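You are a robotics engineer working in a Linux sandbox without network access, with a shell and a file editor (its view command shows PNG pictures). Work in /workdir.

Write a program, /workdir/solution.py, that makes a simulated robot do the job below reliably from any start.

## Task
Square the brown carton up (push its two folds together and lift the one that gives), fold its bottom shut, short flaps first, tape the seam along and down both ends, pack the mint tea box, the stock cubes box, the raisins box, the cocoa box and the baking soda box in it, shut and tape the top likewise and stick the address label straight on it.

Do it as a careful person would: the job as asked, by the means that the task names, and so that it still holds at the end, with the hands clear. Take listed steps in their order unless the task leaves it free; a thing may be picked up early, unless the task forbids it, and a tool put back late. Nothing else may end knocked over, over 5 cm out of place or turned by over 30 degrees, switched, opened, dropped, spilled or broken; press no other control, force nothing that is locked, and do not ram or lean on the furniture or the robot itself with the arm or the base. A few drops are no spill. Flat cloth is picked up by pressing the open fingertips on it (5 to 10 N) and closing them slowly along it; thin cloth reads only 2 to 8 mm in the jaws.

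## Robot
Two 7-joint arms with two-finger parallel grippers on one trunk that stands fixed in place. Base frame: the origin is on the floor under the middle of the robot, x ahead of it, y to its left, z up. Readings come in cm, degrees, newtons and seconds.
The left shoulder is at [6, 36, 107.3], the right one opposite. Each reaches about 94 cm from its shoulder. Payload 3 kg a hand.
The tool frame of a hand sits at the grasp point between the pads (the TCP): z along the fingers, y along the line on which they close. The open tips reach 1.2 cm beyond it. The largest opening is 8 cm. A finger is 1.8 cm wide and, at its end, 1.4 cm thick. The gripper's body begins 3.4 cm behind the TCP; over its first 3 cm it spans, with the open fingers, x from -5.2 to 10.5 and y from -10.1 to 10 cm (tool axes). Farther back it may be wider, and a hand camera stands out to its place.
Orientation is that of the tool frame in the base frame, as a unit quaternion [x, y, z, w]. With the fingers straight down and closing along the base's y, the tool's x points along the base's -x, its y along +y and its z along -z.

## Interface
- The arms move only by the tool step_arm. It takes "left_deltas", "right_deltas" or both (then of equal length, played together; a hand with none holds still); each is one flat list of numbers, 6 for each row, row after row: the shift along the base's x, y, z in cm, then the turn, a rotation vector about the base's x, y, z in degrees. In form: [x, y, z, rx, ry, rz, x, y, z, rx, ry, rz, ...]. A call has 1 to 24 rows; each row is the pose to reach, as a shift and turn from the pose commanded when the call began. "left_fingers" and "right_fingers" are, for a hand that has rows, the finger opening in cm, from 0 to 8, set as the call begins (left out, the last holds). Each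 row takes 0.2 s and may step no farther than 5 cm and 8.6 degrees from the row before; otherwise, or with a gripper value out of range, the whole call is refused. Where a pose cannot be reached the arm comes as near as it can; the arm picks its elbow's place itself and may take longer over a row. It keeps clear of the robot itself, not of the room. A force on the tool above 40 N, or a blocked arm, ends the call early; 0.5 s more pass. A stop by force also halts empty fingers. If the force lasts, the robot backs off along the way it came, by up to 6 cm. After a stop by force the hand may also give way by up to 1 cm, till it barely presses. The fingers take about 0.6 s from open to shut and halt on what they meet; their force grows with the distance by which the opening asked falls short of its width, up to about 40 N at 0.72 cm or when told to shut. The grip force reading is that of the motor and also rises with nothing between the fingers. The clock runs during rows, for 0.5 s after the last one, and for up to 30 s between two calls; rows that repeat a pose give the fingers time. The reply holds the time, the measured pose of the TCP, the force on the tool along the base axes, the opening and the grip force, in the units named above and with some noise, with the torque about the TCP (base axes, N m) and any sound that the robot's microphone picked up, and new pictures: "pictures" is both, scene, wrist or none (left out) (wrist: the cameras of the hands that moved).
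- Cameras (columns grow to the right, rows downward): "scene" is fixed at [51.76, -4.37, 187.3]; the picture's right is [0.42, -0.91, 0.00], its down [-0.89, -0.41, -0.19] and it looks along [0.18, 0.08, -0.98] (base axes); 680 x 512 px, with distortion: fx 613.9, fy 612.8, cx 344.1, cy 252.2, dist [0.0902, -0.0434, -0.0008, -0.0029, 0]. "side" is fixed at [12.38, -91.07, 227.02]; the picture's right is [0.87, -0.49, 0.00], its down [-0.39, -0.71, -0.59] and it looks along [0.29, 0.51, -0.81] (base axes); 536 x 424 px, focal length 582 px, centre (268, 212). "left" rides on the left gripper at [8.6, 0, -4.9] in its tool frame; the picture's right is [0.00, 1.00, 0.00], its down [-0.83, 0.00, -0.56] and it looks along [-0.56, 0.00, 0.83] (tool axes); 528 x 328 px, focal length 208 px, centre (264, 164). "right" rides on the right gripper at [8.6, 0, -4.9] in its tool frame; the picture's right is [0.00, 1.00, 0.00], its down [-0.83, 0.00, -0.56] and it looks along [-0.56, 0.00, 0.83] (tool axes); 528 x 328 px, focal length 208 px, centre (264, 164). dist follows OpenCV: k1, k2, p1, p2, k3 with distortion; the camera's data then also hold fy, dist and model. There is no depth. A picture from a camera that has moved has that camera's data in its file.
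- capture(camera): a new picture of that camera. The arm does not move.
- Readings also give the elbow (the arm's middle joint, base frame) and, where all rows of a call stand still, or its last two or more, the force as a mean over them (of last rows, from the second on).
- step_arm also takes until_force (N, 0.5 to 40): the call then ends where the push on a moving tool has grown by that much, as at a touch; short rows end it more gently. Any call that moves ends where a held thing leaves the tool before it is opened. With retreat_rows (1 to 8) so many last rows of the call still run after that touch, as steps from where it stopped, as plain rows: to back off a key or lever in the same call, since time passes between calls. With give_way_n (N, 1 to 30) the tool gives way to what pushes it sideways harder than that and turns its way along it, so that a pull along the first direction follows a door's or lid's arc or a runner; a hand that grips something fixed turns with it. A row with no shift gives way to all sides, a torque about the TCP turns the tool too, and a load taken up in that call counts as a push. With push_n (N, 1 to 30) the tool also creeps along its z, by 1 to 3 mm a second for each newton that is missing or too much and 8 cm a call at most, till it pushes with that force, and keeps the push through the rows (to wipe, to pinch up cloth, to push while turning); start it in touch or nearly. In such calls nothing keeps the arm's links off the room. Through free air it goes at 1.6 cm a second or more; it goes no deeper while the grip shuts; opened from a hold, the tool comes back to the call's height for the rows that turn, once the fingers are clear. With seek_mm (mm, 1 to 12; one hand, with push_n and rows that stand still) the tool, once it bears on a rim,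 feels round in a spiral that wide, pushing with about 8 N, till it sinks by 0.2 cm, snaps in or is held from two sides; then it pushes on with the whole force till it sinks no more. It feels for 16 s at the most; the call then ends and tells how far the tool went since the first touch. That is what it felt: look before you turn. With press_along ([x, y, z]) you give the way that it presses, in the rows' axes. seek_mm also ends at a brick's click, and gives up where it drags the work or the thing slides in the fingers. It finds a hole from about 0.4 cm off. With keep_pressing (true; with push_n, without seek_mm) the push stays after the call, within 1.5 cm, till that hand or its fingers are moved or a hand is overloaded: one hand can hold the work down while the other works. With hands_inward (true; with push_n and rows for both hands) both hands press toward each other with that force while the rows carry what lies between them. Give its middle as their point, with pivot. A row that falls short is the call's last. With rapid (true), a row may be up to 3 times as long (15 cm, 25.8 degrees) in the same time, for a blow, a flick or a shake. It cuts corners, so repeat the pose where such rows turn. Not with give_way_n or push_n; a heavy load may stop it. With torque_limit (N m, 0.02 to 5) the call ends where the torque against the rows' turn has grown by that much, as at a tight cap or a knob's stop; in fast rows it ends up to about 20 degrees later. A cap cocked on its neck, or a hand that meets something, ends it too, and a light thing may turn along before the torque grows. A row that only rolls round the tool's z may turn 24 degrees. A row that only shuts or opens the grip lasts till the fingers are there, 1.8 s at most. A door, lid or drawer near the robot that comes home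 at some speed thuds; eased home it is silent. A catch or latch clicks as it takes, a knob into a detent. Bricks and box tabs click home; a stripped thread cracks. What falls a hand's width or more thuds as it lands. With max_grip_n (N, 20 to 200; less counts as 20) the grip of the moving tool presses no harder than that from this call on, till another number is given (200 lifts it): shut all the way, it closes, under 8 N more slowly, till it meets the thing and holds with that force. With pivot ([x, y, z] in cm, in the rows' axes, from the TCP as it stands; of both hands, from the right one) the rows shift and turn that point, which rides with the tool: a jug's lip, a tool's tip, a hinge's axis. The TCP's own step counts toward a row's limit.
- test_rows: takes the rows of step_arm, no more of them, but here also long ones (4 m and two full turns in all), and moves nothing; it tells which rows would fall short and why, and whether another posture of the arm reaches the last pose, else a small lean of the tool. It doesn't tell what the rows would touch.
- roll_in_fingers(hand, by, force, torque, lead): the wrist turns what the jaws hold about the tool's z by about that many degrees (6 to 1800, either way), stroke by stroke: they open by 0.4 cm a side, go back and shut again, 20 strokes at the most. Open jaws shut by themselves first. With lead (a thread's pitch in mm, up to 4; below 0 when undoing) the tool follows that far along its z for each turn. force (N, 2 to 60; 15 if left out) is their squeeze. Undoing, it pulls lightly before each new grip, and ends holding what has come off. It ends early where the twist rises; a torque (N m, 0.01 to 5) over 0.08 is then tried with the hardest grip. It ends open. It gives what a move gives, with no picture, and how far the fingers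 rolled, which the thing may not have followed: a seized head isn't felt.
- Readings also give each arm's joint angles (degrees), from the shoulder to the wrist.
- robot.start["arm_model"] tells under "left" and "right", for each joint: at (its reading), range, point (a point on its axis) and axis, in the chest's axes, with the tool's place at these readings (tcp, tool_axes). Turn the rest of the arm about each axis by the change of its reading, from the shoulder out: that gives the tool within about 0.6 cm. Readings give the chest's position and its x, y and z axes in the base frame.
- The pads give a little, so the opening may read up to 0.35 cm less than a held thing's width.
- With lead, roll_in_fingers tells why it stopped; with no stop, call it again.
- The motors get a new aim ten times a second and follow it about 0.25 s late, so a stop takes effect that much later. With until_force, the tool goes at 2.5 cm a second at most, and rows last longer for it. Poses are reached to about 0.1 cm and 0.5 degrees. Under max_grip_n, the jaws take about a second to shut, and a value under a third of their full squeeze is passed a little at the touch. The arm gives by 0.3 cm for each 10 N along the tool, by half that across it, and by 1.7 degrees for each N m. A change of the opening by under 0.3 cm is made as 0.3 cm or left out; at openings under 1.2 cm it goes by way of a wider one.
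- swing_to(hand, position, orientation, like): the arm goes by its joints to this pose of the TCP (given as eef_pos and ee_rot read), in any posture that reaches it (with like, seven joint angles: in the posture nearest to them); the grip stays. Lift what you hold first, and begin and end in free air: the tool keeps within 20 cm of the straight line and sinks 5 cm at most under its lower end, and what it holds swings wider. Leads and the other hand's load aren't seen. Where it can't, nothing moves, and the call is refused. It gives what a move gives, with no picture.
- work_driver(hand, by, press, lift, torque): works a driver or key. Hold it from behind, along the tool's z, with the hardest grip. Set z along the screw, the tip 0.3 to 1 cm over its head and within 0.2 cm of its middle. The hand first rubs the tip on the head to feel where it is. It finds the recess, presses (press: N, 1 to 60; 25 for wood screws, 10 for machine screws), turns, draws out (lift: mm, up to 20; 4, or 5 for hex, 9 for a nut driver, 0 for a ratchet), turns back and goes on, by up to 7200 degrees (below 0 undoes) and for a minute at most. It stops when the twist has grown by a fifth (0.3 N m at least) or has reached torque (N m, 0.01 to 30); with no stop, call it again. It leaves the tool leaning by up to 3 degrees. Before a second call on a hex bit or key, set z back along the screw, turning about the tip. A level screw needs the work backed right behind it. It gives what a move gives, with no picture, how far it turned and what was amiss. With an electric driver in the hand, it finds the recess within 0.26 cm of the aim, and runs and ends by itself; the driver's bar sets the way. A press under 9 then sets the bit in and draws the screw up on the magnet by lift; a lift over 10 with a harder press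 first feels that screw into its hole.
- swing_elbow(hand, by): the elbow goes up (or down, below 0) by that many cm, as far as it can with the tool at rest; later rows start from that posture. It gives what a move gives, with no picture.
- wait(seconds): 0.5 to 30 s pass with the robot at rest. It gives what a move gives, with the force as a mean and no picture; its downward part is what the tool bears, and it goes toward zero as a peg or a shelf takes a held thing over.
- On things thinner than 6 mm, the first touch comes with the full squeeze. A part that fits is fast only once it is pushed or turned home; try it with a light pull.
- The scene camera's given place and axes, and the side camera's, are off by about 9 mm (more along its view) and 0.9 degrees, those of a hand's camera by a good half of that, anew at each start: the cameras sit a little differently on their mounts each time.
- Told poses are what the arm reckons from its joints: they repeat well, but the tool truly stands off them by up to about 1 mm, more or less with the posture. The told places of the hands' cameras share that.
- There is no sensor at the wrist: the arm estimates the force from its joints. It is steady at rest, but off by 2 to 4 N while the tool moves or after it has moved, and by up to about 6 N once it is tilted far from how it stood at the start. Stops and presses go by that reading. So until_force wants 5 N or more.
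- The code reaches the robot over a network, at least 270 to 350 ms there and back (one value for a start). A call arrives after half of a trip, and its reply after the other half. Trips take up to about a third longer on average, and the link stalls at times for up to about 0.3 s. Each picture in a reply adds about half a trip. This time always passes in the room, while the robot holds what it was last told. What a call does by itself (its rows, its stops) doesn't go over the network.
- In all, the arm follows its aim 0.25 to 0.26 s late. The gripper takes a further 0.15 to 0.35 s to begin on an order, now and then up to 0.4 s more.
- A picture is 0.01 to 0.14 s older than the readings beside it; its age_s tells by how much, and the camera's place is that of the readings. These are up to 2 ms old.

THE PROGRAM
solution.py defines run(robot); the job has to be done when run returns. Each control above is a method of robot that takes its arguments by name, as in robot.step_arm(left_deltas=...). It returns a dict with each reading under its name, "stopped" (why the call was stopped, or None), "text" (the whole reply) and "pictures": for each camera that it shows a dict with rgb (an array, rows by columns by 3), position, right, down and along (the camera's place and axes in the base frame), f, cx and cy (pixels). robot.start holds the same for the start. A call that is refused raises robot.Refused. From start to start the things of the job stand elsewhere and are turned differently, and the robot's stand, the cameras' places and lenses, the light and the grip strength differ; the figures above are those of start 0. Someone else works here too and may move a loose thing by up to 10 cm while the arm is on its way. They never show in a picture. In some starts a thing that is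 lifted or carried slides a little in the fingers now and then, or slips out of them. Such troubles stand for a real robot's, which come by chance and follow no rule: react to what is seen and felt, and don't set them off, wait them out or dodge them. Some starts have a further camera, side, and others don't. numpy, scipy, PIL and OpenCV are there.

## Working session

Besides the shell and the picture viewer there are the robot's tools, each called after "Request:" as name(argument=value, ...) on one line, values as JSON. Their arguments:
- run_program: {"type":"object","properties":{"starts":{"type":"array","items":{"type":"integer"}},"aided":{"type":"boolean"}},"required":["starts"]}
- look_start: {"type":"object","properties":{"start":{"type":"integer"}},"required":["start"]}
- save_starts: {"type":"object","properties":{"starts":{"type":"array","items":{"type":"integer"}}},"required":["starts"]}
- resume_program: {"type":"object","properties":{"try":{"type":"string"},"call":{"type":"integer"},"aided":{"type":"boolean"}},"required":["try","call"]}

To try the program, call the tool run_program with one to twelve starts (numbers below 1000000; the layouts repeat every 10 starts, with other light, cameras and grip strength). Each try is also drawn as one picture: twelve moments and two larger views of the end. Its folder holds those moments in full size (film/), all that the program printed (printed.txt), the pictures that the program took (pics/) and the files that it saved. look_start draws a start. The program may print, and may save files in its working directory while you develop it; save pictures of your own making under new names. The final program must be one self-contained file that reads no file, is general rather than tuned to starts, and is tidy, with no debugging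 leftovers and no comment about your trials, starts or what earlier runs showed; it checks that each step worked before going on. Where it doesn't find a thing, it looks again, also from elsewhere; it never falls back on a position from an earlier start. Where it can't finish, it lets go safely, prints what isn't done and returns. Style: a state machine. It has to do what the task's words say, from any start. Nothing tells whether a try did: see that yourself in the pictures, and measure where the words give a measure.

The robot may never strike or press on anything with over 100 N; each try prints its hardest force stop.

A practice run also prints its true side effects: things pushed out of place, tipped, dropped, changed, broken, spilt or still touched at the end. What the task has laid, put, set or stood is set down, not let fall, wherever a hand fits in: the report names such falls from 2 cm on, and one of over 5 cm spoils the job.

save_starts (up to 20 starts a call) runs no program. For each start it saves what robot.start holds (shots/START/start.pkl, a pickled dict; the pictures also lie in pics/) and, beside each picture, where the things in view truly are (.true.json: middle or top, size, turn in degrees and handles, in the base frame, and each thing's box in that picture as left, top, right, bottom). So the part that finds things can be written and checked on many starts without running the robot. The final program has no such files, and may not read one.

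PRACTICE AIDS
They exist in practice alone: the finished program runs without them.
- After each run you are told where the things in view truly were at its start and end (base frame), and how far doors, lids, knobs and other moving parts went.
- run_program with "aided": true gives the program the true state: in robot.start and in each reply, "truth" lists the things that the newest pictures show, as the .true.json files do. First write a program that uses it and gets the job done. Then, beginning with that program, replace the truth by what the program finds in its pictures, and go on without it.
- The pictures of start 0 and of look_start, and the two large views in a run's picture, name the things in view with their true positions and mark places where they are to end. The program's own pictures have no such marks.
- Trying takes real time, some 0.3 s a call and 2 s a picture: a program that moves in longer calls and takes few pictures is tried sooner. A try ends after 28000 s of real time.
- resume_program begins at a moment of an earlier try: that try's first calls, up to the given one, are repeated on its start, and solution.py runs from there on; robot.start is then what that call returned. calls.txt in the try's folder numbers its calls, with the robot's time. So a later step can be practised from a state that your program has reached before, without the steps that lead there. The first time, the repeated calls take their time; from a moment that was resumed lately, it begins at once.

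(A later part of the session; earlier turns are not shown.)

View /workdir/v/a.png

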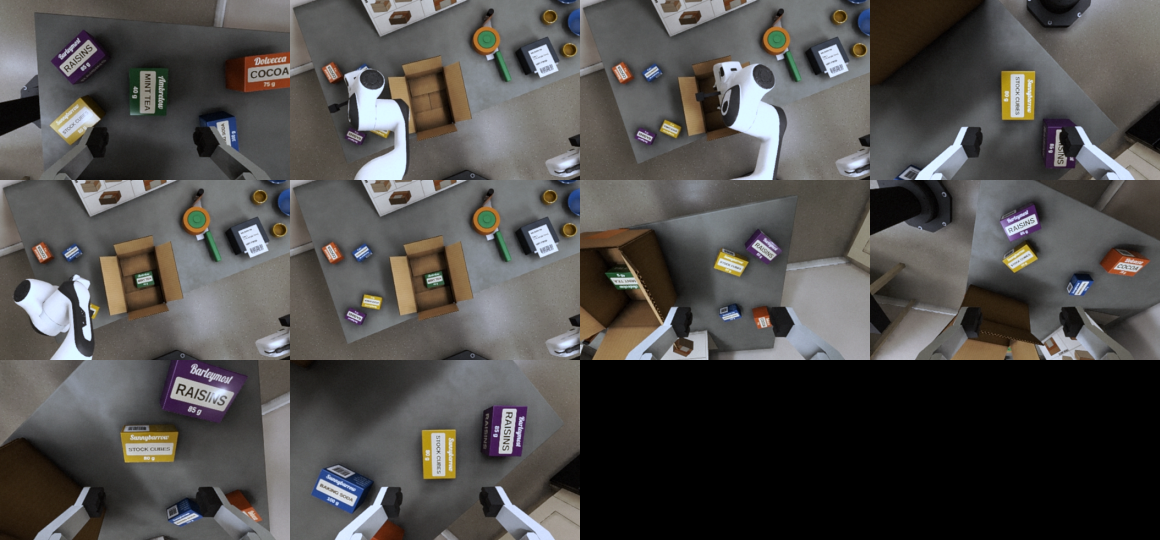

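```bash
cd /workdir/src; wc -l *.py; cat e_job.py | sed -n 1,420p
```

```text
   105 a_head.py
   178 b_shapes.py
   263 c_arms.py
   276 d_vision.py
  1139 e_job.py
  1961 total

# ----------------------------------------------------------------------------------------------------------- the job

STEPS = ("square the carton up", "fold its bottom shut", "tape its bottom", "pack the boxes", "fold its top shut",
         "tape its top", "stick the label on")
TRIES, VISITS = 7, 40
SEAM = -12
LABEL_PLACE = pose((0, 3.4, TOP))
GUN_GRASP, GUN_OPENING = pose((5.6, 0, -0.9), DOWN), 4.2
PRESS, TAIL, SLIDE_NOISE = 0.35, 4.9, 0.65
HOLDS = {"near": (turn(Y, -15) @ DOWN, -9, 0), "beside": (turn(X, -45) @ axes(-Z, Y), 6, 5),
         "middle": (turn(X, -35) @ axes(-Z, Y), 4, 0)}
BACK_EDGE = 95
BACK_OF_TABLE = np.vstack([block((BACK_EDGE + 0.7 * up, 125), (-60, 60), (TABLE + up,)) for up in (0, 25)])
PACK_LEAN = 26
HOVER = 8
END = LONG / 2 + CARD
STACKS = {"mint tea": 1, "stock cubes": -1, "raisins": -1, "cocoa": 1, "baking soda": -1}
PINCH_PITCH, LAY_PITCH = 30, 42
SPREAD_OPEN = (-52, -22, -52, -22)
PARKED = {hand: pose((36, 34 * side, 106), DOWN) for hand, side in SIDES.items()}
PARKED_POSTURE = [0, -46, 0, 161, 0, 66, 0]
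TAPING_POSTURE = {"right": [2, 44, 19, 70, 92, 54, 63]}
HOLDING_POSTURE = [14, 28, 0, 108, 77, 54, -135]
PEELING_POSTURE = [0, 5, 0, 155, 0, -20, -90]
LAYING_POSTURE = [12, 20, 30, 110, -74, 44, 15]


@dataclasses.dataclass
class Held:
    """A thing in a hand: the hand's pose in the thing's frame, the width gripped and the opening that frees it."""
    thing: Thing
    grasp: np.ndarray
    width: float
    opening: float


def inward_of(flap):
    return turn(Z, 90 * flap) @ Y


def leaning(flap, lean, camera):
    """Fingers down with the camera to this side, and the wrist leant out over a flap's hinge."""
    return turn(np.cross(inward_of(flap), Z), lean) @ axes(-Z, camera)


def flap_contact(flap, angle, reach, face=1):
    """A point on a flap's outer (1) or inner (-1) face and the normal there, in the carton's frame."""
    inward = inward_of(flap)
    hinge = -inward * (WIDE, LONG)[flap % 2] / 2 + Z * (LONG_HINGE, SHORT_HINGE)[flap % 2]
    outside = Z * sin(angle) - inward * cos(angle)
    return hinge + reach * (inward * sin(angle) + Z * cos(angle)) + outside * CARD * (face > 0), face * outside


def level_slope(corner):
    """The slope of the lower long wall at which both folds of a half-opened carton are equally high."""
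    return np.degrees(np.arctan2(WIDE * sin(corner), LONG + WIDE * cos(corner)))


def on_folds(corner, slope, squeeze, slide=0.0, sink=0.0, lean=(0, 0)):
    """Both hands on the folds of a carton that is being opened, in the frame of the flat carton on the table."""
    low = np.array([0, (WIDE - LONG) / 2 + slide, CARD - sink])
    out = Y * (0.3 * sin(corner / 2) - squeeze)
    left = low + LONG * np.array([0, cos(slope), sin(slope)]) + out
    right = low + WIDE * np.array([0, -cos(corner - slope), sin(corner - slope)]) - out
    upright = {"left": axes(-Z, Y), "right": turn(Z, -70) @ DOWN}
    tilt = {"left": turn(X, -lean[0]), "right": turn(X, lean[1])}
    return {"left": pose(left + tilt["left"] @ [0, 0.9, 1.0], tilt["left"] @ upright["left"]),
            "right": pose(right + tilt["right"] @ [0, -1.32, 0.5], tilt["right"] @ upright["right"])}


def gun_grasp(slid):
    return pose((-slid[0], 0, slid[1])) @ GUN_GRASP @ pose(R=turn(Y, slid[2]))


def gun_at(corner, x, height, tilt):
    """The tape gun with its roller along the end walls and over the seam, this high above the top; tilt 0 is straight down."""
    R = turn(Z, corner - 90) @ axes(-Y, sin(tilt) * X - cos(tilt) * Z)
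    return pose(np.array([x, 0, TOP + height]) - R @ ROLLER, R)


def on_butt(angle, camera):
    """The hand that lets the gun down by its butt, this far from upright, in the frame of the lying gun."""
    out, up = 1.15 * BUTT_TO_NOSE * (1 - sin(angle)), BUTT_TO_NOSE * cos(angle) + TABLE - GUN_HEIGHT
    return pose(BUTT + [out, 0, up], turn(Y, -45 * cos(angle)) @ axes(-Z, camera))


def on_long_walls(turned, squeeze, lift):
    """Both hands on the long walls of a carton that is being turned over, in the frame of its place on the table."""
    height = np.interp(turned, [0, 180], [BOTTOM_UP - 1.6, UPRIGHT + 1.6]) - TABLE + lift
    hands = {}
    for hand, side in SIDES.items():
        R = turn(Y, turned) @ axes(-side * Y, -Z) @ turn(Y, np.interp(turned, [0, 180], [36, -30]))
        hands[hand] = tip_on(R, np.array([0, side * (WIDE / 2 + CARD - squeeze), height]), side * Y)
    return hands


def on_label(past, height, pitch=LAY_PITCH):
    """The hand with its fingertips this far past the label's near end and this high above it, in the label's frame."""
    R = turn(Y, -pitch) @ axes(-Z, -Y)
    return pose(np.array([past - LABEL_LONG / 2, 0, height]) - TIP * R[:, 2], R)


def ways_of(stances, frame=np.eye(4)):
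    return {hand: [frame @ stance[hand] for stance in stances] for hand in stances[0]}


def goals_of(frame, stance):
    return {hand: frame @ T for hand, T in stance.items()}


class Job:
    """Each state is a method that does one step, checks it and returns the next state."""

    def __init__(self, robot):
        self.arms = Arms(robot)
        self.lenses = {camera: np.zeros(7) for camera in ("scene",) + HANDS}
        self.carton = Carton([70, 4, 0, 2, 0, 0, 0, 0])
        self.gun, self.label = Gun([66, -25, 0]), Label([66, -38, 0])
        self.boxes = [Box(name, [72, 30, 0]) for name in BOXES]
        self.packed, self.held, self.steps = [], {}, list(STEPS)
        self.edge = self.left_limit = self.spot = self.gun_home = self.at_hand = self.interrupted = None
        self.slid = self.seen = np.zeros(5)
        self.taped = self.peeled = False

    # Looking

    def view(self, camera):
        picture = self.arms.robot.capture(camera=camera)["pictures"][camera]
        return View(picture, self.lenses[camera], self.arms.solids(forearms=camera == "scene"))

    def things(self):
        return [self.carton, self.gun, self.label] + self.boxes

    def obstacles(self, *but):
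        return [solid for thing in self.things() if thing not in but for solid in thing.solids()]

    def floor(self):
        """A height at which a hand passes over everything."""
        return np.vstack(self.obstacles())[:, 2].max() + 2.5

    def travel(self, goals, like=None, **options):
        """Takes hands to their goals over everything, but a load as low as the things on its way allow."""
        for hand in self.held if list(self.held) == list(goals) else ():
            others = self.obstacles(self.held[hand].thing)
            for floor in np.arange(TABLE + 2.5, self.floor(), 3):
                way = self.arms.route(hand, goals[hand], floor, (like or {}).get(hand))
                if way and self.arms.clears(hand, way[:-1], others) and self.arms.apart({hand: way}):
                    if self.arms.follow({hand: way}, **options):
                        return
                    break
        self.arms.travel(goals, self.floor(), like=like, **options)

    def park(self, *hands):
        """Takes hands out of the way, and their arms back to an easy posture if they have drifted from it."""
        self.travel({hand: PARKED[hand] for hand in hands or HANDS})
        for hand in hands or HANDS:
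            if hand not in self.held and np.abs(self.arms.read(hand, "joint angles") - PARKED_POSTURE).max() > 22:
                self.arms.swing(hand, PARKED[hand], PARKED_POSTURE)

    def views_from(self, target, stations):
        """The views of hands that look at the target from these azimuths (each to its own side), elevations and distances."""
        goals = {}
        for hand, (azimuth, elevation, away) in stations.items():
            tries = (view_pose(target, SIDES[hand] * min(azimuth + by, 170), elevation - by / 4, away + by / 5)
                     for by in range(0, 120, 10))
            T = next((T for T in tries if self.arms.reaches(hand, T)), None)
            if T is not None:
                goals[hand] = self.arms.raised(hand, T, self.floor())
        if goals:
            self.travel(goals)
        return [self.view(hand) for hand in goals]

    def look_for(self, thing, views, hands, radius=14):
        """Finds a thing in these views, or else from above and from other sides."""
        taken = [BACK_OF_TABLE + 3 * X] + (self.carton.solids() + self.gun.solids() if thing in self.boxes else [])
        if locate(thing, views, radius, taken):
            return
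        self.park()
        views = [self.view("scene")]
        for station, hand in itertools.product(((160, 55, 34), (110, 45, 34)), hands):
            if locate(thing, views, 28, taken):
                return
            views = self.views_from(thing.pose()[:3, 3], {hand: station}) + views
            self.park(hand)
        expect(locate(thing, views, 28, taken), f"the {thing.name} is not to be seen")

    def look_at_carton(self, corner=3.0, flaps=(6, 6, 6, 6)):
        """Measures the carton from both sides; corner and flaps say how far those angles may be from the expected."""
        self.carton.spread[3:] = corner, *flaps
        middle = self.carton.pose()[:3, 3]
        views = self.views_from(middle, {hand: (120 + side * self.carton.numbers[2], 42, 36) for hand, side in SIDES.items()})
        views.insert(0, self.view("scene"))
        self.look_for(self.carton, views, HANDS)
        for flap in (4, 6) if flaps[0] >= 15 else ():
            now = self.carton.numbers
            fits = [fit(self.carton.shape, np.r_[now[:flap], angle, now[flap + 1:]], self.carton.spread, views)
                    for angle in (now[flap], -55, -20, 15, 50)]
            self.carton.numbers = max(fits, key=lambda fitted: fitted[1] + 0.04 * (fitted is fits[0]))[0]
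        return views

    def approach_carton(self, stance, **options):
        """Takes the hands to a stance at the carton and makes sure from there that the carton has stayed in its place."""
        self.travel(stance(), **options)
        if not self.carton_in_place():
            self.look_at_carton()
            self.travel(stance(), **options)

    def carton_in_place(self):
        _, support = fit(self.carton.shape, self.carton.numbers, self.carton.spread / 20, [self.view("scene")], reaches=(3, 3))
        return support > LIKELY

    def take_carton(self):
        """Presses both hands on the standing carton's long walls; returns how far on_long_walls has turned for that."""
        turned = 180 * (self.carton.height == UPRIGHT)
        like = dict.fromkeys(HANDS, HOLDING_POSTURE + turned * np.eye(7)[6])
        self.park()
        self.approach_carton(lambda: goals_of(self.flat_frame(), on_long_walls(turned, -3, 0.1)), opening=8, like=like)
        for hand in HANDS:
            self.arms.lift_elbow(hand)
        self.arms.move(goals_of(self.flat_frame(), on_long_walls(turned, -0.3, 0)), step=1, hold=2)
        self.arms.move(goals_of(self.flat_frame(), on_long_walls(turned, 0.4, 0)), step=0.4, hold=3)
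        return turned

    def bring_carton_back(self):
        """Slides the standing carton back to its spot if it has left it."""
        if not close(self.flat_frame(), self.flat_frame(self.spot), 2.5, 7):
            turned = self.take_carton()
            frames = [blend(self.flat_frame(), self.flat_frame(self.spot), share) for share in np.linspace(0, 1, 6)]
            self.arms.move(ways_of([goals_of(T, on_long_walls(turned, 0.4, 0.1)) for T in frames]), step=1, degrees=2, hold=2)
            self.carton.numbers[:3] = self.spot
            self.arms.move(goals_of(self.flat_frame(), on_long_walls(turned, -4, 0.1)), step=1.5)
            self.look_at_carton()

    def flat_frame(self, numbers=None):
        return level(*(self.carton.numbers if numbers is None else numbers)[:3], TABLE)

    # Holding

    def take(self, hand, thing, width, opening, force=HARDEST):
        """Shuts the fingers on a thing of this width."""
        self.held[hand] = Held(thing, None, width, opening)
        self.note_grasp(hand, np.linalg.inv(thing.pose()) @ self.arms.aim[hand])
        self.arms.grip(hand, 0, force)
        expect(self.holds(hand) and abs(self.arms.read(hand, "opening") - width) < 0.6, f"the {thing.name} is not in the fingers")

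    def reach_and_take(self, hand, thing, grasp, *grip):
        """Goes along the fingers to a grasp, given in the thing's frame, and takes the thing."""
        T = thing.pose() @ grasp
        self.arms.move({hand: T @ pose(-Z * 4.5)}, step=2.5)
        expect(not self.arms.touch(hand, T, step=0.6, force=10), f"the fingers do not get round the {thing.name}")
        self.take(hand, thing, *grip)

    def note_grasp(self, hand, grasp):
        thing, self.held[hand].grasp = self.held[hand].thing, grasp
        self.arms.load[hand] = [apply(np.linalg.inv(thing.pose() @ grasp), solid) for solid in thing.solids()]

    def holds(self, hand):
        return self.arms.read(hand, "opening") > max(self.held[hand].width / 2, self.held[hand].width - 2) - 0.1

    def let_go(self, hand):
        self.arms.load[hand] = []
        self.arms.grip(hand, self.held.pop(hand).opening)

    def set_down(self, hand, T):
        """Carries what the hand holds to this pose of the hand, lowers it until it stands, lets go and draws back."""
        self.travel({hand: shifted(T, Z * 3)}, step=3.5, degrees=7)
        expect(self.holds(hand), f"the {self.held[hand].thing.name} has left the fingers")
        self.arms.touch(hand, shifted(T, -Z * 1.5), step=0.2, force=7)
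        self.let_go(hand)
        self.arms.move({hand: self.arms.aim[hand] @ pose(-Z * 5)}, step=2)

    def has_room(self, hand, opening, obstacles, *way):
        """Whether the arm reaches these poses, and it and the hand are clear of the table and the obstacles on the way."""
        rooms = [solid for leg in zip(way, way[1:]) for solid in hand_at(opening, *leg)]
        return (np.vstack(rooms)[:, 2].min() > TABLE + 0.4 and self.arms.reaches(hand, *way)
                and clearance(rooms + [self.arms.forearm(hand, T) for T in way], obstacles) > 0.5)

    def presses_on(self, hand, point, opening, obstacles):
        """The poses in which the fingertips can press on a point from above."""
        for lean, camera, side in itertools.product((0, 15, 28, 40, 55), (-X, X), (0, 22, -22, 45, -45, 68, -68, 90)):
            T = tip_on(turn(Z, side) @ turn(Y, -lean) @ axes(-Z, camera), point, Z, opening)
            if self.has_room(hand, opening, obstacles, T, shifted(T, Z * 15)):
                yield T

    def fallen_grasp(self, hand, thing, across, centre, out, opening, way_up):
        """Takes the hand over a grasp that closes across an axis of a thing, this far out from a centre; returns it or None."""
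        others, down = self.obstacles(thing) + [BACK_OF_TABLE], -thing.pose()[2, :3]
        for lean, side in itertools.product((0, 15, -15, 30, -30, 45, -45), (1, -1)):
            along = turn(across, lean) @ unit(down - (down @ across) * across)
            grasp = pose(centre - out * along, axes(along, side * np.cross(across, along)))
            T = thing.pose() @ grasp
            if (clearance(hand_at(opening, T), thing.solids()) > 0.3
                    and self.has_room(hand, opening, others, T @ pose(-Z * HOVER), T, *(shifted(T, by) for by in way_up))):
                self.travel({hand: T @ pose(-Z * HOVER)}, opening=opening)
                return grasp
        return None

    def drag(self, hand, T, motions):
        """Presses the fingertips on a thing and takes it through these motions over the table."""
        expect(self.arms.touch(hand, shifted(T, -Z * 2), step=0.4, force=6), "the fingers meet nothing")
        T, press = self.arms.aim[hand], dict(push_n=13, press_along=[0, 0, -1], keep_pressing=True)
        self.arms.move({hand: T}, hold=4, **press)
        self.arms.move({hand: [motion @ T for motion in motions]}, step=1, degrees=4, **press)
        self.arms.shift([hand], Z * 6, step=2)
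        self.arms.aim[hand] = self.arms.at(hand)

    # Boxes

    def grasps(self, box, packing):
        """Poses of the left hand round a box, in its frame, with their openings.

        For packing it is taken high up and off its middle, so that the hand fits into the carton with it.
        """
        back, depth = (5.4 - box.size[0] / 2, 1.0) if packing else (0, min(1.8, box.size[2] - 1.3))
        for lean in (PACK_LEAN,) if packing else (0, 15, 28, 40, 50, -15):
            for quarter in (0, 2) if packing else range(4):
                R = turn(Z, 90 * quarter) @ turn(Y, -lean) @ axes(-Z, X)
                tips = turn(Z, 90 * quarter) @ [-back, 0, box.size[2] / 2 - depth]
                yield pose(tips - TIP * R[:, 2], R), min(box.size[1 - quarter % 2] + 2, 8)

    def can_take(self, T, opening, obstacles):
        return self.has_room("left", opening, obstacles, T, shifted(T, Z * 22))

    def usable_grasps(self, box, packing, obstacles, numbers=None):
        return (grasp for grasp in self.grasps(box, packing) if self.can_take(box.pose(numbers) @ grasp[0], grasp[1], obstacles))

    def easiest_grasps(self, box, packing):
        grasps = self.usable_grasps(box, packing, self.obstacles(box))
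        return sorted(grasps, key=lambda grasp: self.arms.strain("left", box.pose() @ grasp[0]))

    def hover(self, box, grasp, opening):
        """Takes the left hand over a box and looks at it from there; returns whether it stands where it was thought to."""
        before, self.at_hand = box.pose(), self.boxes.index(box)
        self.travel({"left": shifted(before @ grasp, Z * HOVER)}, opening=opening)
        self.look_for(box, [self.view("left")], ["left"])
        return close(before, box.pose(), 1.5, 10) and gap(self.arms.aim["left"], before @ grasp)[0] < HOVER + 1

    def pick(self, box, grasp, opening):
        """Takes a box, unless it turns out to stand elsewhere."""
        if not self.hover(box, grasp, opening):
            return False
        T = box.pose() @ grasp
        self.arms.move({"left": [shifted(T, Z * 5), shifted(T, Z * 3)]}, step=2)
        expect(not self.arms.touch("left", T, step=0.6, force=10), f"the fingers do not get round the {box.name} box")
        self.take("left", box, np.abs(grasp[:3, 1]) @ box.size, opening)
        self.arms.shift(["left"], Z * 5, step=2)
        return True

    def on_table(self, place):
        return self.edge + 5 < place[0] < 94 and place[1] < self.left_limit + 1

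    def drag_box(self, box):
        """Drags a box to the nearest place where the fingers get round it; returns whether there is a way."""
        others = self.obstacles(box)
        presses = list(self.presses_on("left", apply(box.pose(), Z * box.size[2] / 2), 0, others))
        for far, way in itertools.product((4, 7, 10, 14), range(0, 360, 30)):
            by = far * np.array([cos(way), sin(way), 0])
            numbers = box.numbers + by
            swept = np.vstack(box.solids(box.numbers + by / 4) + box.solids(numbers))
            if (presses and self.on_table(numbers) and clearance([swept], others) > 0.5
                    and any(self.usable_grasps(box, False, others, numbers))):
                for T in presses:
                    if self.has_room("left", 0, others, T, shifted(T, by)):
                        if self.hover(box, np.linalg.inv(box.pose()) @ T, 0):
                            self.drag("left", T, [pose(by)])
                            box.numbers = numbers
                        return True
        return False

    def places_for(self, box):
        """Places and turns for a box on the table, the nearest first."""
        places = [[x, y] for x in np.arange(self.edge + 6, 86, 2.0) for y in np.arange(self.left_limit, self.spot[1] + 18, -2.0)]
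        places.sort(key=lambda place: np.hypot(*(place - box.numbers[:2])) - 2 * min(place[1] - self.spot[1], 28))
        yaws = sorted(range(0, 360, 45), key=lambda yaw: abs(wrap(yaw - box.numbers[2])))
        return [np.array([*place, yaw]) for place in places for yaw in yaws]

    def move_aside(self, box, keep_out):
        """Sets a box down clear of some solids and where the hand can take it for packing; returns whether there is a way."""
        others, later = self.obstacles(box), self.obstacles(box, self.carton) + self.opened_carton().solids()
        grasps = self.easiest_grasps(box, False)
        for room, numbers in itertools.product((3, 1), self.places_for(box) if grasps else ()):
            if clearance(box.solids(numbers), others + keep_out) > room and any(self.usable_grasps(box, True, later, numbers)):
                for grasp, opening in grasps:
                    T = box.pose(numbers) @ grasp
                    if self.can_take(T, opening, others) and self.arms.strain("left", T) < 60 / room:
                        if self.pick(box, grasp, opening):
                            self.set_down("left", T)
                            box.numbers = numbers
                        return True
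        return False

    def lay_flat(self, box):
        """Takes a fallen box and sets it down on the table, leaning toward its broad side; returns whether it could."""
        others, upright = self.obstacles(box), np.abs(box.pose()[2, :3])
        across = Y if upright[1] < 0.5 else X
        width = across @ box.size
        grasp = self.fallen_grasp("left", box, across, 0 * Z, upright @ box.size / 2 - 0.9, min(width + 2, 8), [Z * 12])
        for numbers, over in itertools.product(self.places_for(box) if grasp is not None else (), (0, 180)):
            R = turn(Z, numbers[2]) @ turn(across, over)
            along = R @ grasp[:3, 2]
            R = turn(np.cross(Z, along) + 1e-9 * X, np.clip(np.degrees(np.arccos(-along[2])) - 50, 0, 42)) @ R
            leant = pose((*numbers[:2], TABLE - (box.corners @ R[2]).min()), R)
            T = leant @ grasp
            if (clearance([apply(leant, box.corners)], others) > 3
                    and self.has_room("left", 8, others, T, T @ pose(-Z * 5), shifted(T, Z * 12))):
                self.reach_and_take("left", box, grasp, width, min(width + 2, 8))
                self.set_down("left", T)
                box.numbers[:3] = numbers
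                return True
        return False

    # The tape gun

    def look_at_gun(self):
        """Takes the right hand over the gun's handle and measures the gun from there."""
        for _ in range(3):
            before = self.gun.pose()
            self.travel({"right": before @ shifted(GUN_GRASP, Z * 12)}, opening=GUN_OPENING)
            view = self.view("right")
```

```bash
cd /workdir/src; sed -n 420,780p e_job.py
```

```text
            view = self.view("right")
            self.look_for(self.gun, [view], ["right"])
            if gap(before, self.gun.pose())[0] < 1.5 and gap(self.arms.aim["right"], before @ GUN_GRASP)[0] < 13:
                return
        raise Trouble("the tape gun does not stay in its place")

    def free_place(self, numbers, *way):
        """The nearest place for the gun at which the hand has room for a way, given in the gun's frame."""
        others = self.obstacles(self.gun)
        for by in sorted((np.array([x, y, 0]) for x in np.arange(-9, 9.5) for y in np.arange(-9, 9.5)), key=np.linalg.norm):
            gun = Gun(numbers + by)
            if (not by.any() or clearance(gun.solids(), others) > 0.8) and self.has_room(
                    "right", GUN_OPENING, others, *(gun.pose() @ T for T in way or (GUN_GRASP, shifted(GUN_GRASP, Z * HOVER)))):
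                return gun.numbers
        raise Trouble("there is no room for the hand at the tape gun")

    def room_at_handle(self, T):
        """How much room the fingers have round the handle of a gun that lies at this pose."""
        return clearance(hand_at(GUN_OPENING, T @ GUN_GRASP)[:2], self.obstacles(self.gun))

    def grip_gun(self, grasp, width=2.2, opening=GUN_OPENING, force=HARDEST):
        self.reach_and_take("right", self.gun, grasp, width, opening, force)

    def follow_gun(self):
        """Measures how the gun lies in the fingers and notes any clear slide; returns whether the grip is still good."""
        def shape(slid):
            return placed(self.arms.at("right") @ level(0, *slid[3:], 0) @ np.linalg.inv(gun_grasp(slid)), self.gun.parts())

        view = self.view("right")
        view.masked = hand_at(2.2, self.arms.at("right"))
        support = view.shows(shape(self.seen))
        for guess in itertools.product((0, 3, 6), (0, 2.5), (0, -15, 15, 35), (0,), (0, 5, -5)):
            if support < 0.7:
                fitted = fit(shape, guess, [2, 1, 8, 0.3, 3], [view], reaches=(20, 14, 14, 9, 9, 6, 4, 3, 3))
                self.seen, support = max((self.seen, support), fitted, key=lambda pair: pair[1])
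        expect(self.holds("right") and support > LIKELY, "the gun has left the fingers")
        before, now = (np.linalg.inv(gun_grasp(slid)) for slid in (self.slid, self.seen))
        slide = np.linalg.norm(apply(now, ROLLER) - apply(before, ROLLER))
        if slide > SLIDE_NOISE:
            self.slid = self.seen + (self.slid - self.seen) * (SLIDE_NOISE / slide) ** 2
            self.note_grasp("right", self.held["right"].grasp @ before @ gun_grasp(self.slid))
        return np.all(np.abs(self.seen[:3]) < (2, 1, 15))

    def slide_gun(self, numbers):
        """Slides the gun over the table by the top of its handle, where the hand's body passes over the feeder."""
        grasp = shifted(GUN_GRASP, Z * 2.4)
        self.grip_gun(grasp)
        self.arms.move({"right": self.gun.pose(numbers) @ grasp}, step=0.6, degrees=3)
        self.let_go("right")
        self.gun.numbers = numbers.copy()
        self.arms.shift(["right"], Z * 5, step=2)

    def gun_pose(self, *place):
        return self.carton.pose() @ gun_at(self.carton.numbers[3], *place) @ self.held["right"].grasp

    def roll(self, *places, **options):
        self.arms.move({"right": [self.gun_pose(*place) for place in places]}, **options)

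    def press_tape(self, end, *places):
        """Presses the roller along the far (1) or near (-1) wall, harder or to either side, until the tape is heard to unroll.

        Places are given by their distance from the wall. Returns how much harder it pressed, or None if the tape did not stick.
        """
        held, grasp = self.held["right"], self.held["right"].grasp
        for deeper, aside in ((0, 0), (0.6, 0), (0.6, 1), (0.6, -1)):
            held.grasp = shifted(grasp, Z * aside)
            self.arms.sounds.clear()
            self.roll((end * (END + 1.75), *places[0][1:]), step=1, hold=2)
            self.roll(*((end * (END + out - deeper), height, tilt) for out, height, tilt in places), step=0.35, hold=2)
            if "rip" in self.arms.sounds:
                return deeper
            self.roll((end * (END + 2.3), *places[-1][1:]), step=1)
        held.grasp = grasp
        return None

    def hold_carton(self, *places, **options):
        """Takes the left fingertips through places that are each given as a hold, a height above it and a way aside."""
        self.arms.move({"left": [self.holding(*place) for place in places]}, **options)

    def holding(self, hold, height, aside=0):
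        R, x, y = HOLDS[hold]
        return self.carton.pose() @ tip_on(R, np.array([x, y + aside, TOP + height]), Z, 4)

    def follow_carton(self):
        """Notes how far the holding hand has pushed the carton."""
        shut, views = np.r_[self.carton.numbers[:4], [90] * 4], [self.view("left"), self.view("scene")]
        numbers, support = fit(self.carton.shape, shut, [0.5, 1, 3, *[0.1] * 5], views)
        if support > LIKELY:
            self.carton.numbers[:3] = numbers[:3]

    # The fallen gun

    def tip_gun(self):
        """Takes the gun that stands on edge by its roll and sets it down leaning toward its plate; returns whether it could."""
        grasp = self.fallen_grasp("right", self.gun, Z, ROLL, 3.8, 8, [Z * 10])
        if grasp is None:
            return False
        others, (x, y, _) = self.obstacles(self.gun) + [BACK_OF_TABLE], apply(Gun(self.gun_home).pose(), ROLL)
        for yaw, ahead, aside in itertools.product((0, -20, 20, -45, 45, -90, 90, 180), (-6, 0, -12), (-3, 0, -6, 3)):
            flat = level(x + ahead, y + aside, yaw, GUN_HEIGHT) @ pose(-ROLL)
            R = turn(np.cross(Z, (flat @ grasp)[:3, 2]), 50) @ flat[:3, :3]
            T = pose([x + ahead, y + aside, TABLE - ((self.gun.corners - ROLL) @ R[2]).min()], R) @ pose(-ROLL) @ grasp
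            if (clearance([apply(flat, self.gun.corners)], others) > 1 and self.room_at_handle(flat) > 2
                    and self.has_room("right", 8, others, T @ pose(-Z * 5), T, shifted(T, Z * 10))):
                self.grip_gun(grasp, 4.9, 8)
                self.set_down("right", T)
                self.gun.numbers[:3] = *flat[:2, 3], yaw
                return True
        return False

    def hang_gun(self):
        """Lifts the gun by its butt until it hangs, and lets it down in its place; returns whether it could."""
        toward_nose = self.gun.pose()[:3, 0] * [1, 1, 0] * (self.gun.pose()[0, 0] < 0)
        up = TABLE + BUTT_TO_NOSE + 3 - apply(self.gun.pose(), BUTT)[2]
        way_up = [Z * up * share + toward_nose * ahead for share, ahead in ((0.5, 3), (0.8, 11), (1, 22))]
        grasp = self.fallen_grasp("right", self.gun, Y, BUTT, 0.5, 5, way_up)
        if grasp is None:
            return False
        camera = -np.sign(grasp[1, 1]) * X
        way_down = [on_butt(angle, camera) for angle in np.linspace(15, 84, 10)]
        home = Gun(self.free_place(self.gun_home, *way_down[::3]))
        self.grip_gun(grasp, 2.2, 5, LIGHTEST)
        self.arms.move({"right": [shifted(self.arms.aim["right"], by) for by in way_up]}, step=1.5)
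        self.arms.load["right"] = [block((-4, 4), (-6, 6), (0, BUTT_TO_NOSE - 2))]
        self.travel({"right": home.pose() @ pose((0, 0, BUTT_TO_NOSE + 1), axes(-Z, camera))}, step=2, degrees=6)
        way_down.insert(0, shifted(way_down[0], Z * 4))
        self.arms.move({"right": [home.pose() @ T for T in way_down]}, step=1.5, degrees=5, hold=2)
        self.let_go("right")
        self.arms.shift(["right"], Z * 6, step=2)
        self.gun.numbers[:3] = home.numbers
        return True

    def drags(self, top):
        """Ways to take the gun by this point toward the front of its place and turn it lengthwise, the best first."""
        def clear(motion):
            moved = [apply(motion, solid) for solid in slim]
            return clearance(moved, others) > 0.01 and np.vstack(moved)[:, 0].max() < farthest

        others, slim = self.obstacles(self.gun), [0.8 * solid + 0.2 * solid.mean(axis=0) for solid in self.gun.solids()]
        farthest = max(np.vstack(slim)[:, 0].max() + 0.5, BACK_EDGE)
        goal, askew = np.array([self.edge + 11, self.gun_home[1], top[2]]), wrap(yaw_of(self.gun.pose()), 180)
        yaws = [share * yaw for share in (1, 0.5, 0) for yaw in (-askew, 180 * np.sign(askew) - askew)][:5]
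        drags = [(by, yaw) for by in block(range(-24, 13, 4), range(-24, 13, 4), [0]) for yaw in yaws
                 if abs(yaw) < 125 and np.hypot(*by[:2]) + abs(yaw) / 5 > 5]
        drags.sort(key=lambda drag: np.linalg.norm(top + drag[0] - goal) + abs(wrap(askew + drag[1], 180)) / 5)
        for by, yaw in drags[:300]:
            motions = [pose(top + share * by, turn(Z, share * yaw)) @ pose(-top) for share in np.linspace(0.1, 1, 10)]
            if all(map(clear, motions)):
                yield motions

    def drag_gun(self):
        """Drags the gun by the top of its roll, or else by its handle, to where the hand has more room at it."""
        others, roll = self.obstacles(self.gun) + [BACK_OF_TABLE], self.gun.solids()[0]
        top = np.r_[apply(self.gun.pose(), (12, 1.4, 0))[:2], roll[:, 2].max()]
        nearer = [point for point in top - np.outer((1.5, 4), unit(2 * X + Y)) if distance(point[None], roll) < 1]
        for point, opening in [(top, 4), *((point, 0) for point in [*nearer, apply(self.gun.pose(), -2 * X) + Z * 1.6])]:
            presses = [(hand, T) for hand in HANDS[::-1]
                       for T in itertools.islice(self.presses_on(hand, point, opening, others), 12)]
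            for motions in self.drags(top) if presses else ():
                for hand, T in presses:
                    arm, way = self.arms.kinematics[hand], [motion @ T for motion in motions[::3]]
                    if arm.follow(way, arm.posture(T)) is not None and self.has_room(hand, opening, others, T, *way):
                        self.park()
                        self.travel({hand: shifted(T, Z * HOVER)}, opening=opening, like={hand: arm.posture(T)})
                        dragged = motions[-1] @ self.gun.pose()
                        self.gun.numbers[:3] = *dragged[:2, 3], yaw_of(dragged)
                        return self.drag(hand, T, motions)
        raise Trouble("the tape gun cannot be reached")

    # The flat carton

    def opened_carton(self):
        """The carton as it stands, or will stand, for packing."""
        return self.carton if self.carton.height == UPRIGHT else Carton([*self.spot, 90, *SPREAD_OPEN], UPRIGHT)

    def opening_room(self, numbers):
        """The room that the flat carton takes up on its way to this place, and the hands at its folds there."""
        frame, slab = self.flat_frame(numbers), centred(HIGH + 2 * FLAP, LONG + WIDE, 1.5) + Z * 0.75
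        room = [np.vstack([apply(self.flat_frame(), slab), apply(frame, slab)])]
        for stance in (on_folds(2, 0, -1.2), on_folds(98, 0.5, 0, slide=-11, lean=(38, 8))):
            room += hand_at(4, frame @ stance["left"]) + hand_at(0, frame @ stance["right"])
        return room

    def opening_place(self):
        """The place for the flat carton that needs the least moving about."""
        here = self.carton.numbers[:3]
        fixed = self.gun.solids() + self.label.solids()
        places = [here] + [np.array([x, y, 0]) for x in np.arange(self.spot[0], 72, 2.0) for y in np.arange(-6, 20, 2.0)]
        margin = min(1, clearance(self.opening_room(here)[:1], fixed) - 0.2)
        best, least = None, np.inf
        for place in sorted(places, key=lambda place: np.hypot(*(place - here)[:2])):
            moved = place is not here
            cost = np.hypot(*(place - here)[:2]) + abs(place[2]) / 2 + 4 * moved
            if cost < least and abs(place[2]) < 10 and place[1] > -7:
                room = self.opening_room(place)
                if clearance(room[1:], fixed) > 0.6 + 0.6 * moved and clearance(room[:1], fixed) >= margin:
                    cost += 12 * sum(clearance(box.solids(), room) < 1 for box in self.boxes)
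                    best, least = (place, cost) if cost < least else (best, least)
        expect(best is not None, "there is no room to open the carton")
        return best

    # States

    def survey(self):
        """Finds the flat carton, sets the cameras right by it, and finds everything else."""
        for lens in self.lenses.values():
            lens[:] = 0
        self.arms.travel(PARKED, 100, opening=8)
        views = [self.view("scene")]
        places = search(views[0], self.carton.shape, self.carton.numbers, 25, self.carton.turns)
        if places:
            self.carton.numbers = places[0][0]
        middle = self.carton.pose()[:3, 3]
        near, beside, above = (165, 50, 36), (100, 36, 40), (135, 68, 30)
        for stations in ((near, beside), (beside, near), (beside, above), (above, beside)):
            views += self.views_from(middle, dict(zip(HANDS, stations)))
        if not places:
            self.look_for(self.carton, views[::-1], HANDS, radius=25)
        for reaches in ((20, 20, 14, 14, 9, 9, 6), (4, 3, 3)):
            for hand in HANDS:
                centre_on_fingers([view for view in views if view.lens is self.lenses[hand]])
            fitted = fit(self.carton.shape, self.carton.numbers, self.carton.spread, views, self.lenses, reaches)
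            self.carton.numbers, support = fitted
        expect(support > SURE, "the views of the flat carton do not agree")
        for thing in self.things()[1:]:
            self.look_for(thing, views[:1], ["left" if thing in self.boxes else "right"], radius=27)
        self.edge = front_edge(views[0], self.things())
        self.left_limit = max(box.numbers[1] for box in self.boxes)
        aside = max(self.gun.numbers[1] + 22, -1)
        self.spot = np.array([max(63 - aside / 2, self.edge + 9.5), aside, SEAM])
        return self.make_room

    def make_room(self):
        """Moves a box aside that stands in the carton's way, or that the open carton would hide."""
        work = apply(level(*self.spot, TABLE), block((-16, 20), (-13, 14), (0, 20)))
        keep_out, opened = self.opening_room(self.opening_place()) + [work], self.opened_carton().solids()
        in_the_way = [box for box in self.boxes if clearance(box.solids(), keep_out) < 1]
        hidden = [box for box in self.boxes if not any(self.usable_grasps(box, False, opened))]
        if any(self.move_aside(box, keep_out) for box in in_the_way + hidden) or any(map(self.drag_box, in_the_way)):
            return self.make_room
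        expect(not in_the_way, "there is no room for the boxes")
        return self.slide_flat

    def slide_flat(self):
        """Slides the flat carton to where both hands get at its folds."""
        place = self.opening_place()
        if np.array_equal(place, self.carton.numbers[:3]):
            return self.square_up

        def stance(numbers, height):
            return {hand: self.flat_frame(numbers) @ pose((-2, 11.5 * side, height + 2.2 - 0.1 * side), axes(-Z, side * Y))
                    for hand, side in SIDES.items()}

        self.approach_carton(lambda: stance(self.carton.numbers, 8), opening=0)
        start = self.carton.numbers[:3]
        self.arms.move(stance(start, 1.4), step=2)
        self.arms.move(stance(start, 0), step=0.5, hold=2)
        self.arms.move(ways_of([stance(numbers, 0) for numbers in np.linspace(start, place, 5)[1:]]), step=1, degrees=2)
        self.arms.shift(HANDS, Z * 6)
        self.carton.numbers[:3] = place
        self.look_at_carton(corner=0.1, flaps=(0.1,) * 4)
        return self.make_room

    def square_up(self):
        """Pushes the folds together, lifts the left one, bends the carton past square and lays it on a long wall."""
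        def over_folds(height):
            return goals_of(shifted(self.flat_frame(), Z * height), on_folds(2, 0, -1.2))

        def opened(corner):
            return on_folds(corner, max(13, level_slope(corner)), squeeze=np.interp(corner, [15, 40], [0.6, 0.1]),
                            slide=np.interp(corner, [40, 125], [0, -11]), sink=np.interp(corner, [20, 50], [0, 0.8]),
                            lean=(np.interp(corner, [50, 125], [0, 38]), np.interp(corner, [50, 125], [0, 18])))

        def eased(corner):
            return on_folds(corner, level_slope(corner), 0.2, -11, 0.8, (38, 18))

        def laid(share):
            corner = 102 - 4 * share
            slope = level_slope(corner) * (1 - share) + 0.5 * share
            left, right = on_folds(corner, slope, 0.2, -11, 0.8 * (1 - share), (38, 18 - 10 * share)).values()
            return {"left": shifted(left, Z * max(2.3 - left[2, 3], 0)), "right": shifted(right, -Z * 0.8 * share)}

        self.approach_carton(lambda: over_folds(8), opening={"left": 4, "right": 0})
        frame, gently = self.flat_frame(), dict(step=1.2, degrees=4)
        self.arms.move(over_folds(1.2), step=2.5)
        self.arms.move(over_folds(0.1), step=0.3)
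        self.arms.move(goals_of(frame, on_folds(2, 0, 0.6)), hold=2, **gently)
        self.arms.move(ways_of([on_folds(2 + slope, slope, 0.6) for slope in (0.5, 1, 2, 3, 5, 7, 9, 11, 13)], frame), **gently)
        self.arms.move(ways_of([opened(corner) for corner in range(18, 133, 3)], frame), **gently)
        self.arms.wait(12)
        back = [eased(corner) for corner in range(126, 101, -6)] + [laid(share) for share in np.linspace(0, 1, 12)[1:]]
        self.arms.move(ways_of(back, frame), hold=2, **gently)
        self.arms.shift(["right"], frame[:3, :3] @ [0, -4, 1], step=1.5)
        self.arms.shift(["left"], frame[:3, :3] @ [0, 2, 4], step=1.5)
        self.carton.numbers[:4] = *apply(frame, [0, -3.5, 0])[:2], self.carton.numbers[2], 90
        self.look_at_carton(corner=12)
        expect(abs(self.carton.numbers[3] - 90) < 15, "the carton is not square")
        return self.stand_up

    def stand_up(self):
        """Takes the lying carton by a flap and stands it on its place, bottom up."""
        def grasp():
            x, y, _ = WIDE / 2 * np.array([cos(self.carton.numbers[3]), sin(self.carton.numbers[3]), 0])
            return pose((x, y + CARD / 2, 10.3), axes(-Z, X))

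        self.park("left")
        self.approach_carton(lambda: {"right": self.carton.pose() @ shifted(grasp(), Z * 6)}, opening=3.5)
        lying, held = self.carton.pose(), grasp()
        self.arms.move({"right": lying @ held}, step=2)
        self.take("right", self.carton, CARD, 3.5)

        def at(x, y, height, pitch, yaw):
            return pose((x, y, height), turn(Z, yaw) @ turn(Y, pitch) @ LYING) @ held

        x, y, _ = self.spot
        near = min(x, 62)
        self.arms.shift(["right"], Z * 6, step=1.5)
        tipping = [at(near, y, height, pitch, 0) for height, pitch in ((89, 0), (90.5, 30), (90.5, 60), (89, 90))]
        self.arms.move({"right": tipping}, step=2, degrees=6)
        turning = [at(near + share * (x - near), y, 88.5, 90, share * (SEAM - 90)) for share in (0.25, 0.5, 0.75, 1)]
        self.arms.move({"right": turning}, degrees=6)
        self.arms.move({"right": at(x, y, BOTTOM_UP - 0.05, 90, SEAM - 90)}, step=0.5, hold=2)
        self.let_go("right")
        self.arms.shift(["right"], Z * 6)
        self.carton = Carton([*self.spot, self.carton.numbers[3], 0, 0, 0, 0], BOTTOM_UP)
        self.look_at_carton(corner=6)
        self.done("square the carton up")
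        return self.fold_short_flaps

    def fold_short_flaps(self):
        """Bends both short flaps well past level and holds them there, so that they stay about level."""
        def stance(angle, back=0.0):
            hands = {}
            for hand, flap in (("right", 1), ("left", 3)):
                point, normal = flap_contact(flap, angle, np.interp(angle, [-10, 0, 45, 90, 135], [6.8, 6.2, 5.0, 3.8, 3.9]))
                leans = (leaning(flap, lean, turn(Z, 12) @ Y * SIDES[hand]) for lean in range(15, -41, -5))
                tips = (tip_on(R, point + back * normal, normal, 8, np.sign(R[:, 1] @ inward_of(flap))) for R in leans)
                hands[hand] = self.arms.first_reached(hand, (self.carton.pose() @ T for T in tips))
            return hands

        def hover():
            return {hand: shifted(T, Z * 5) for hand, T in stance(first, 2).items()}

        first = min(self.carton.numbers[5], self.carton.numbers[7], 0)
        self.approach_carton(hover, opening=8)
        self.arms.move(stance(first, 2), step=2.5)
        self.arms.move(ways_of([stance(angle) for angle in [*np.arange(first, 152, 10), 156, 163]]), step=1.5, degrees=5)
        self.arms.wait(8)
        bent = all(gap(self.arms.at(hand), self.arms.aim[hand])[0] < 1 for hand in HANDS)
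        self.carton.numbers[[5, 7]] = 95
        self.arms.move(ways_of([stance(angle) for angle in range(150, 79, -10)] + [hover()]), step=2, degrees=5)
        expect(bent, "a short flap is not bent far enough")
        self.look_at_carton()
        return self.fold_long_flaps

    def fold_long_flaps(self):
        """Folds both long flaps shut and holds them there, so that they stay more than half shut."""
        def stance(angle=None, back=0.0):
            hands = {}
            for hand, flap in (("right", 0), ("left", 2)):
                point, normal = flap_contact(flap, first[hand] if angle is None else max(angle, first[hand]), 4.5)
```

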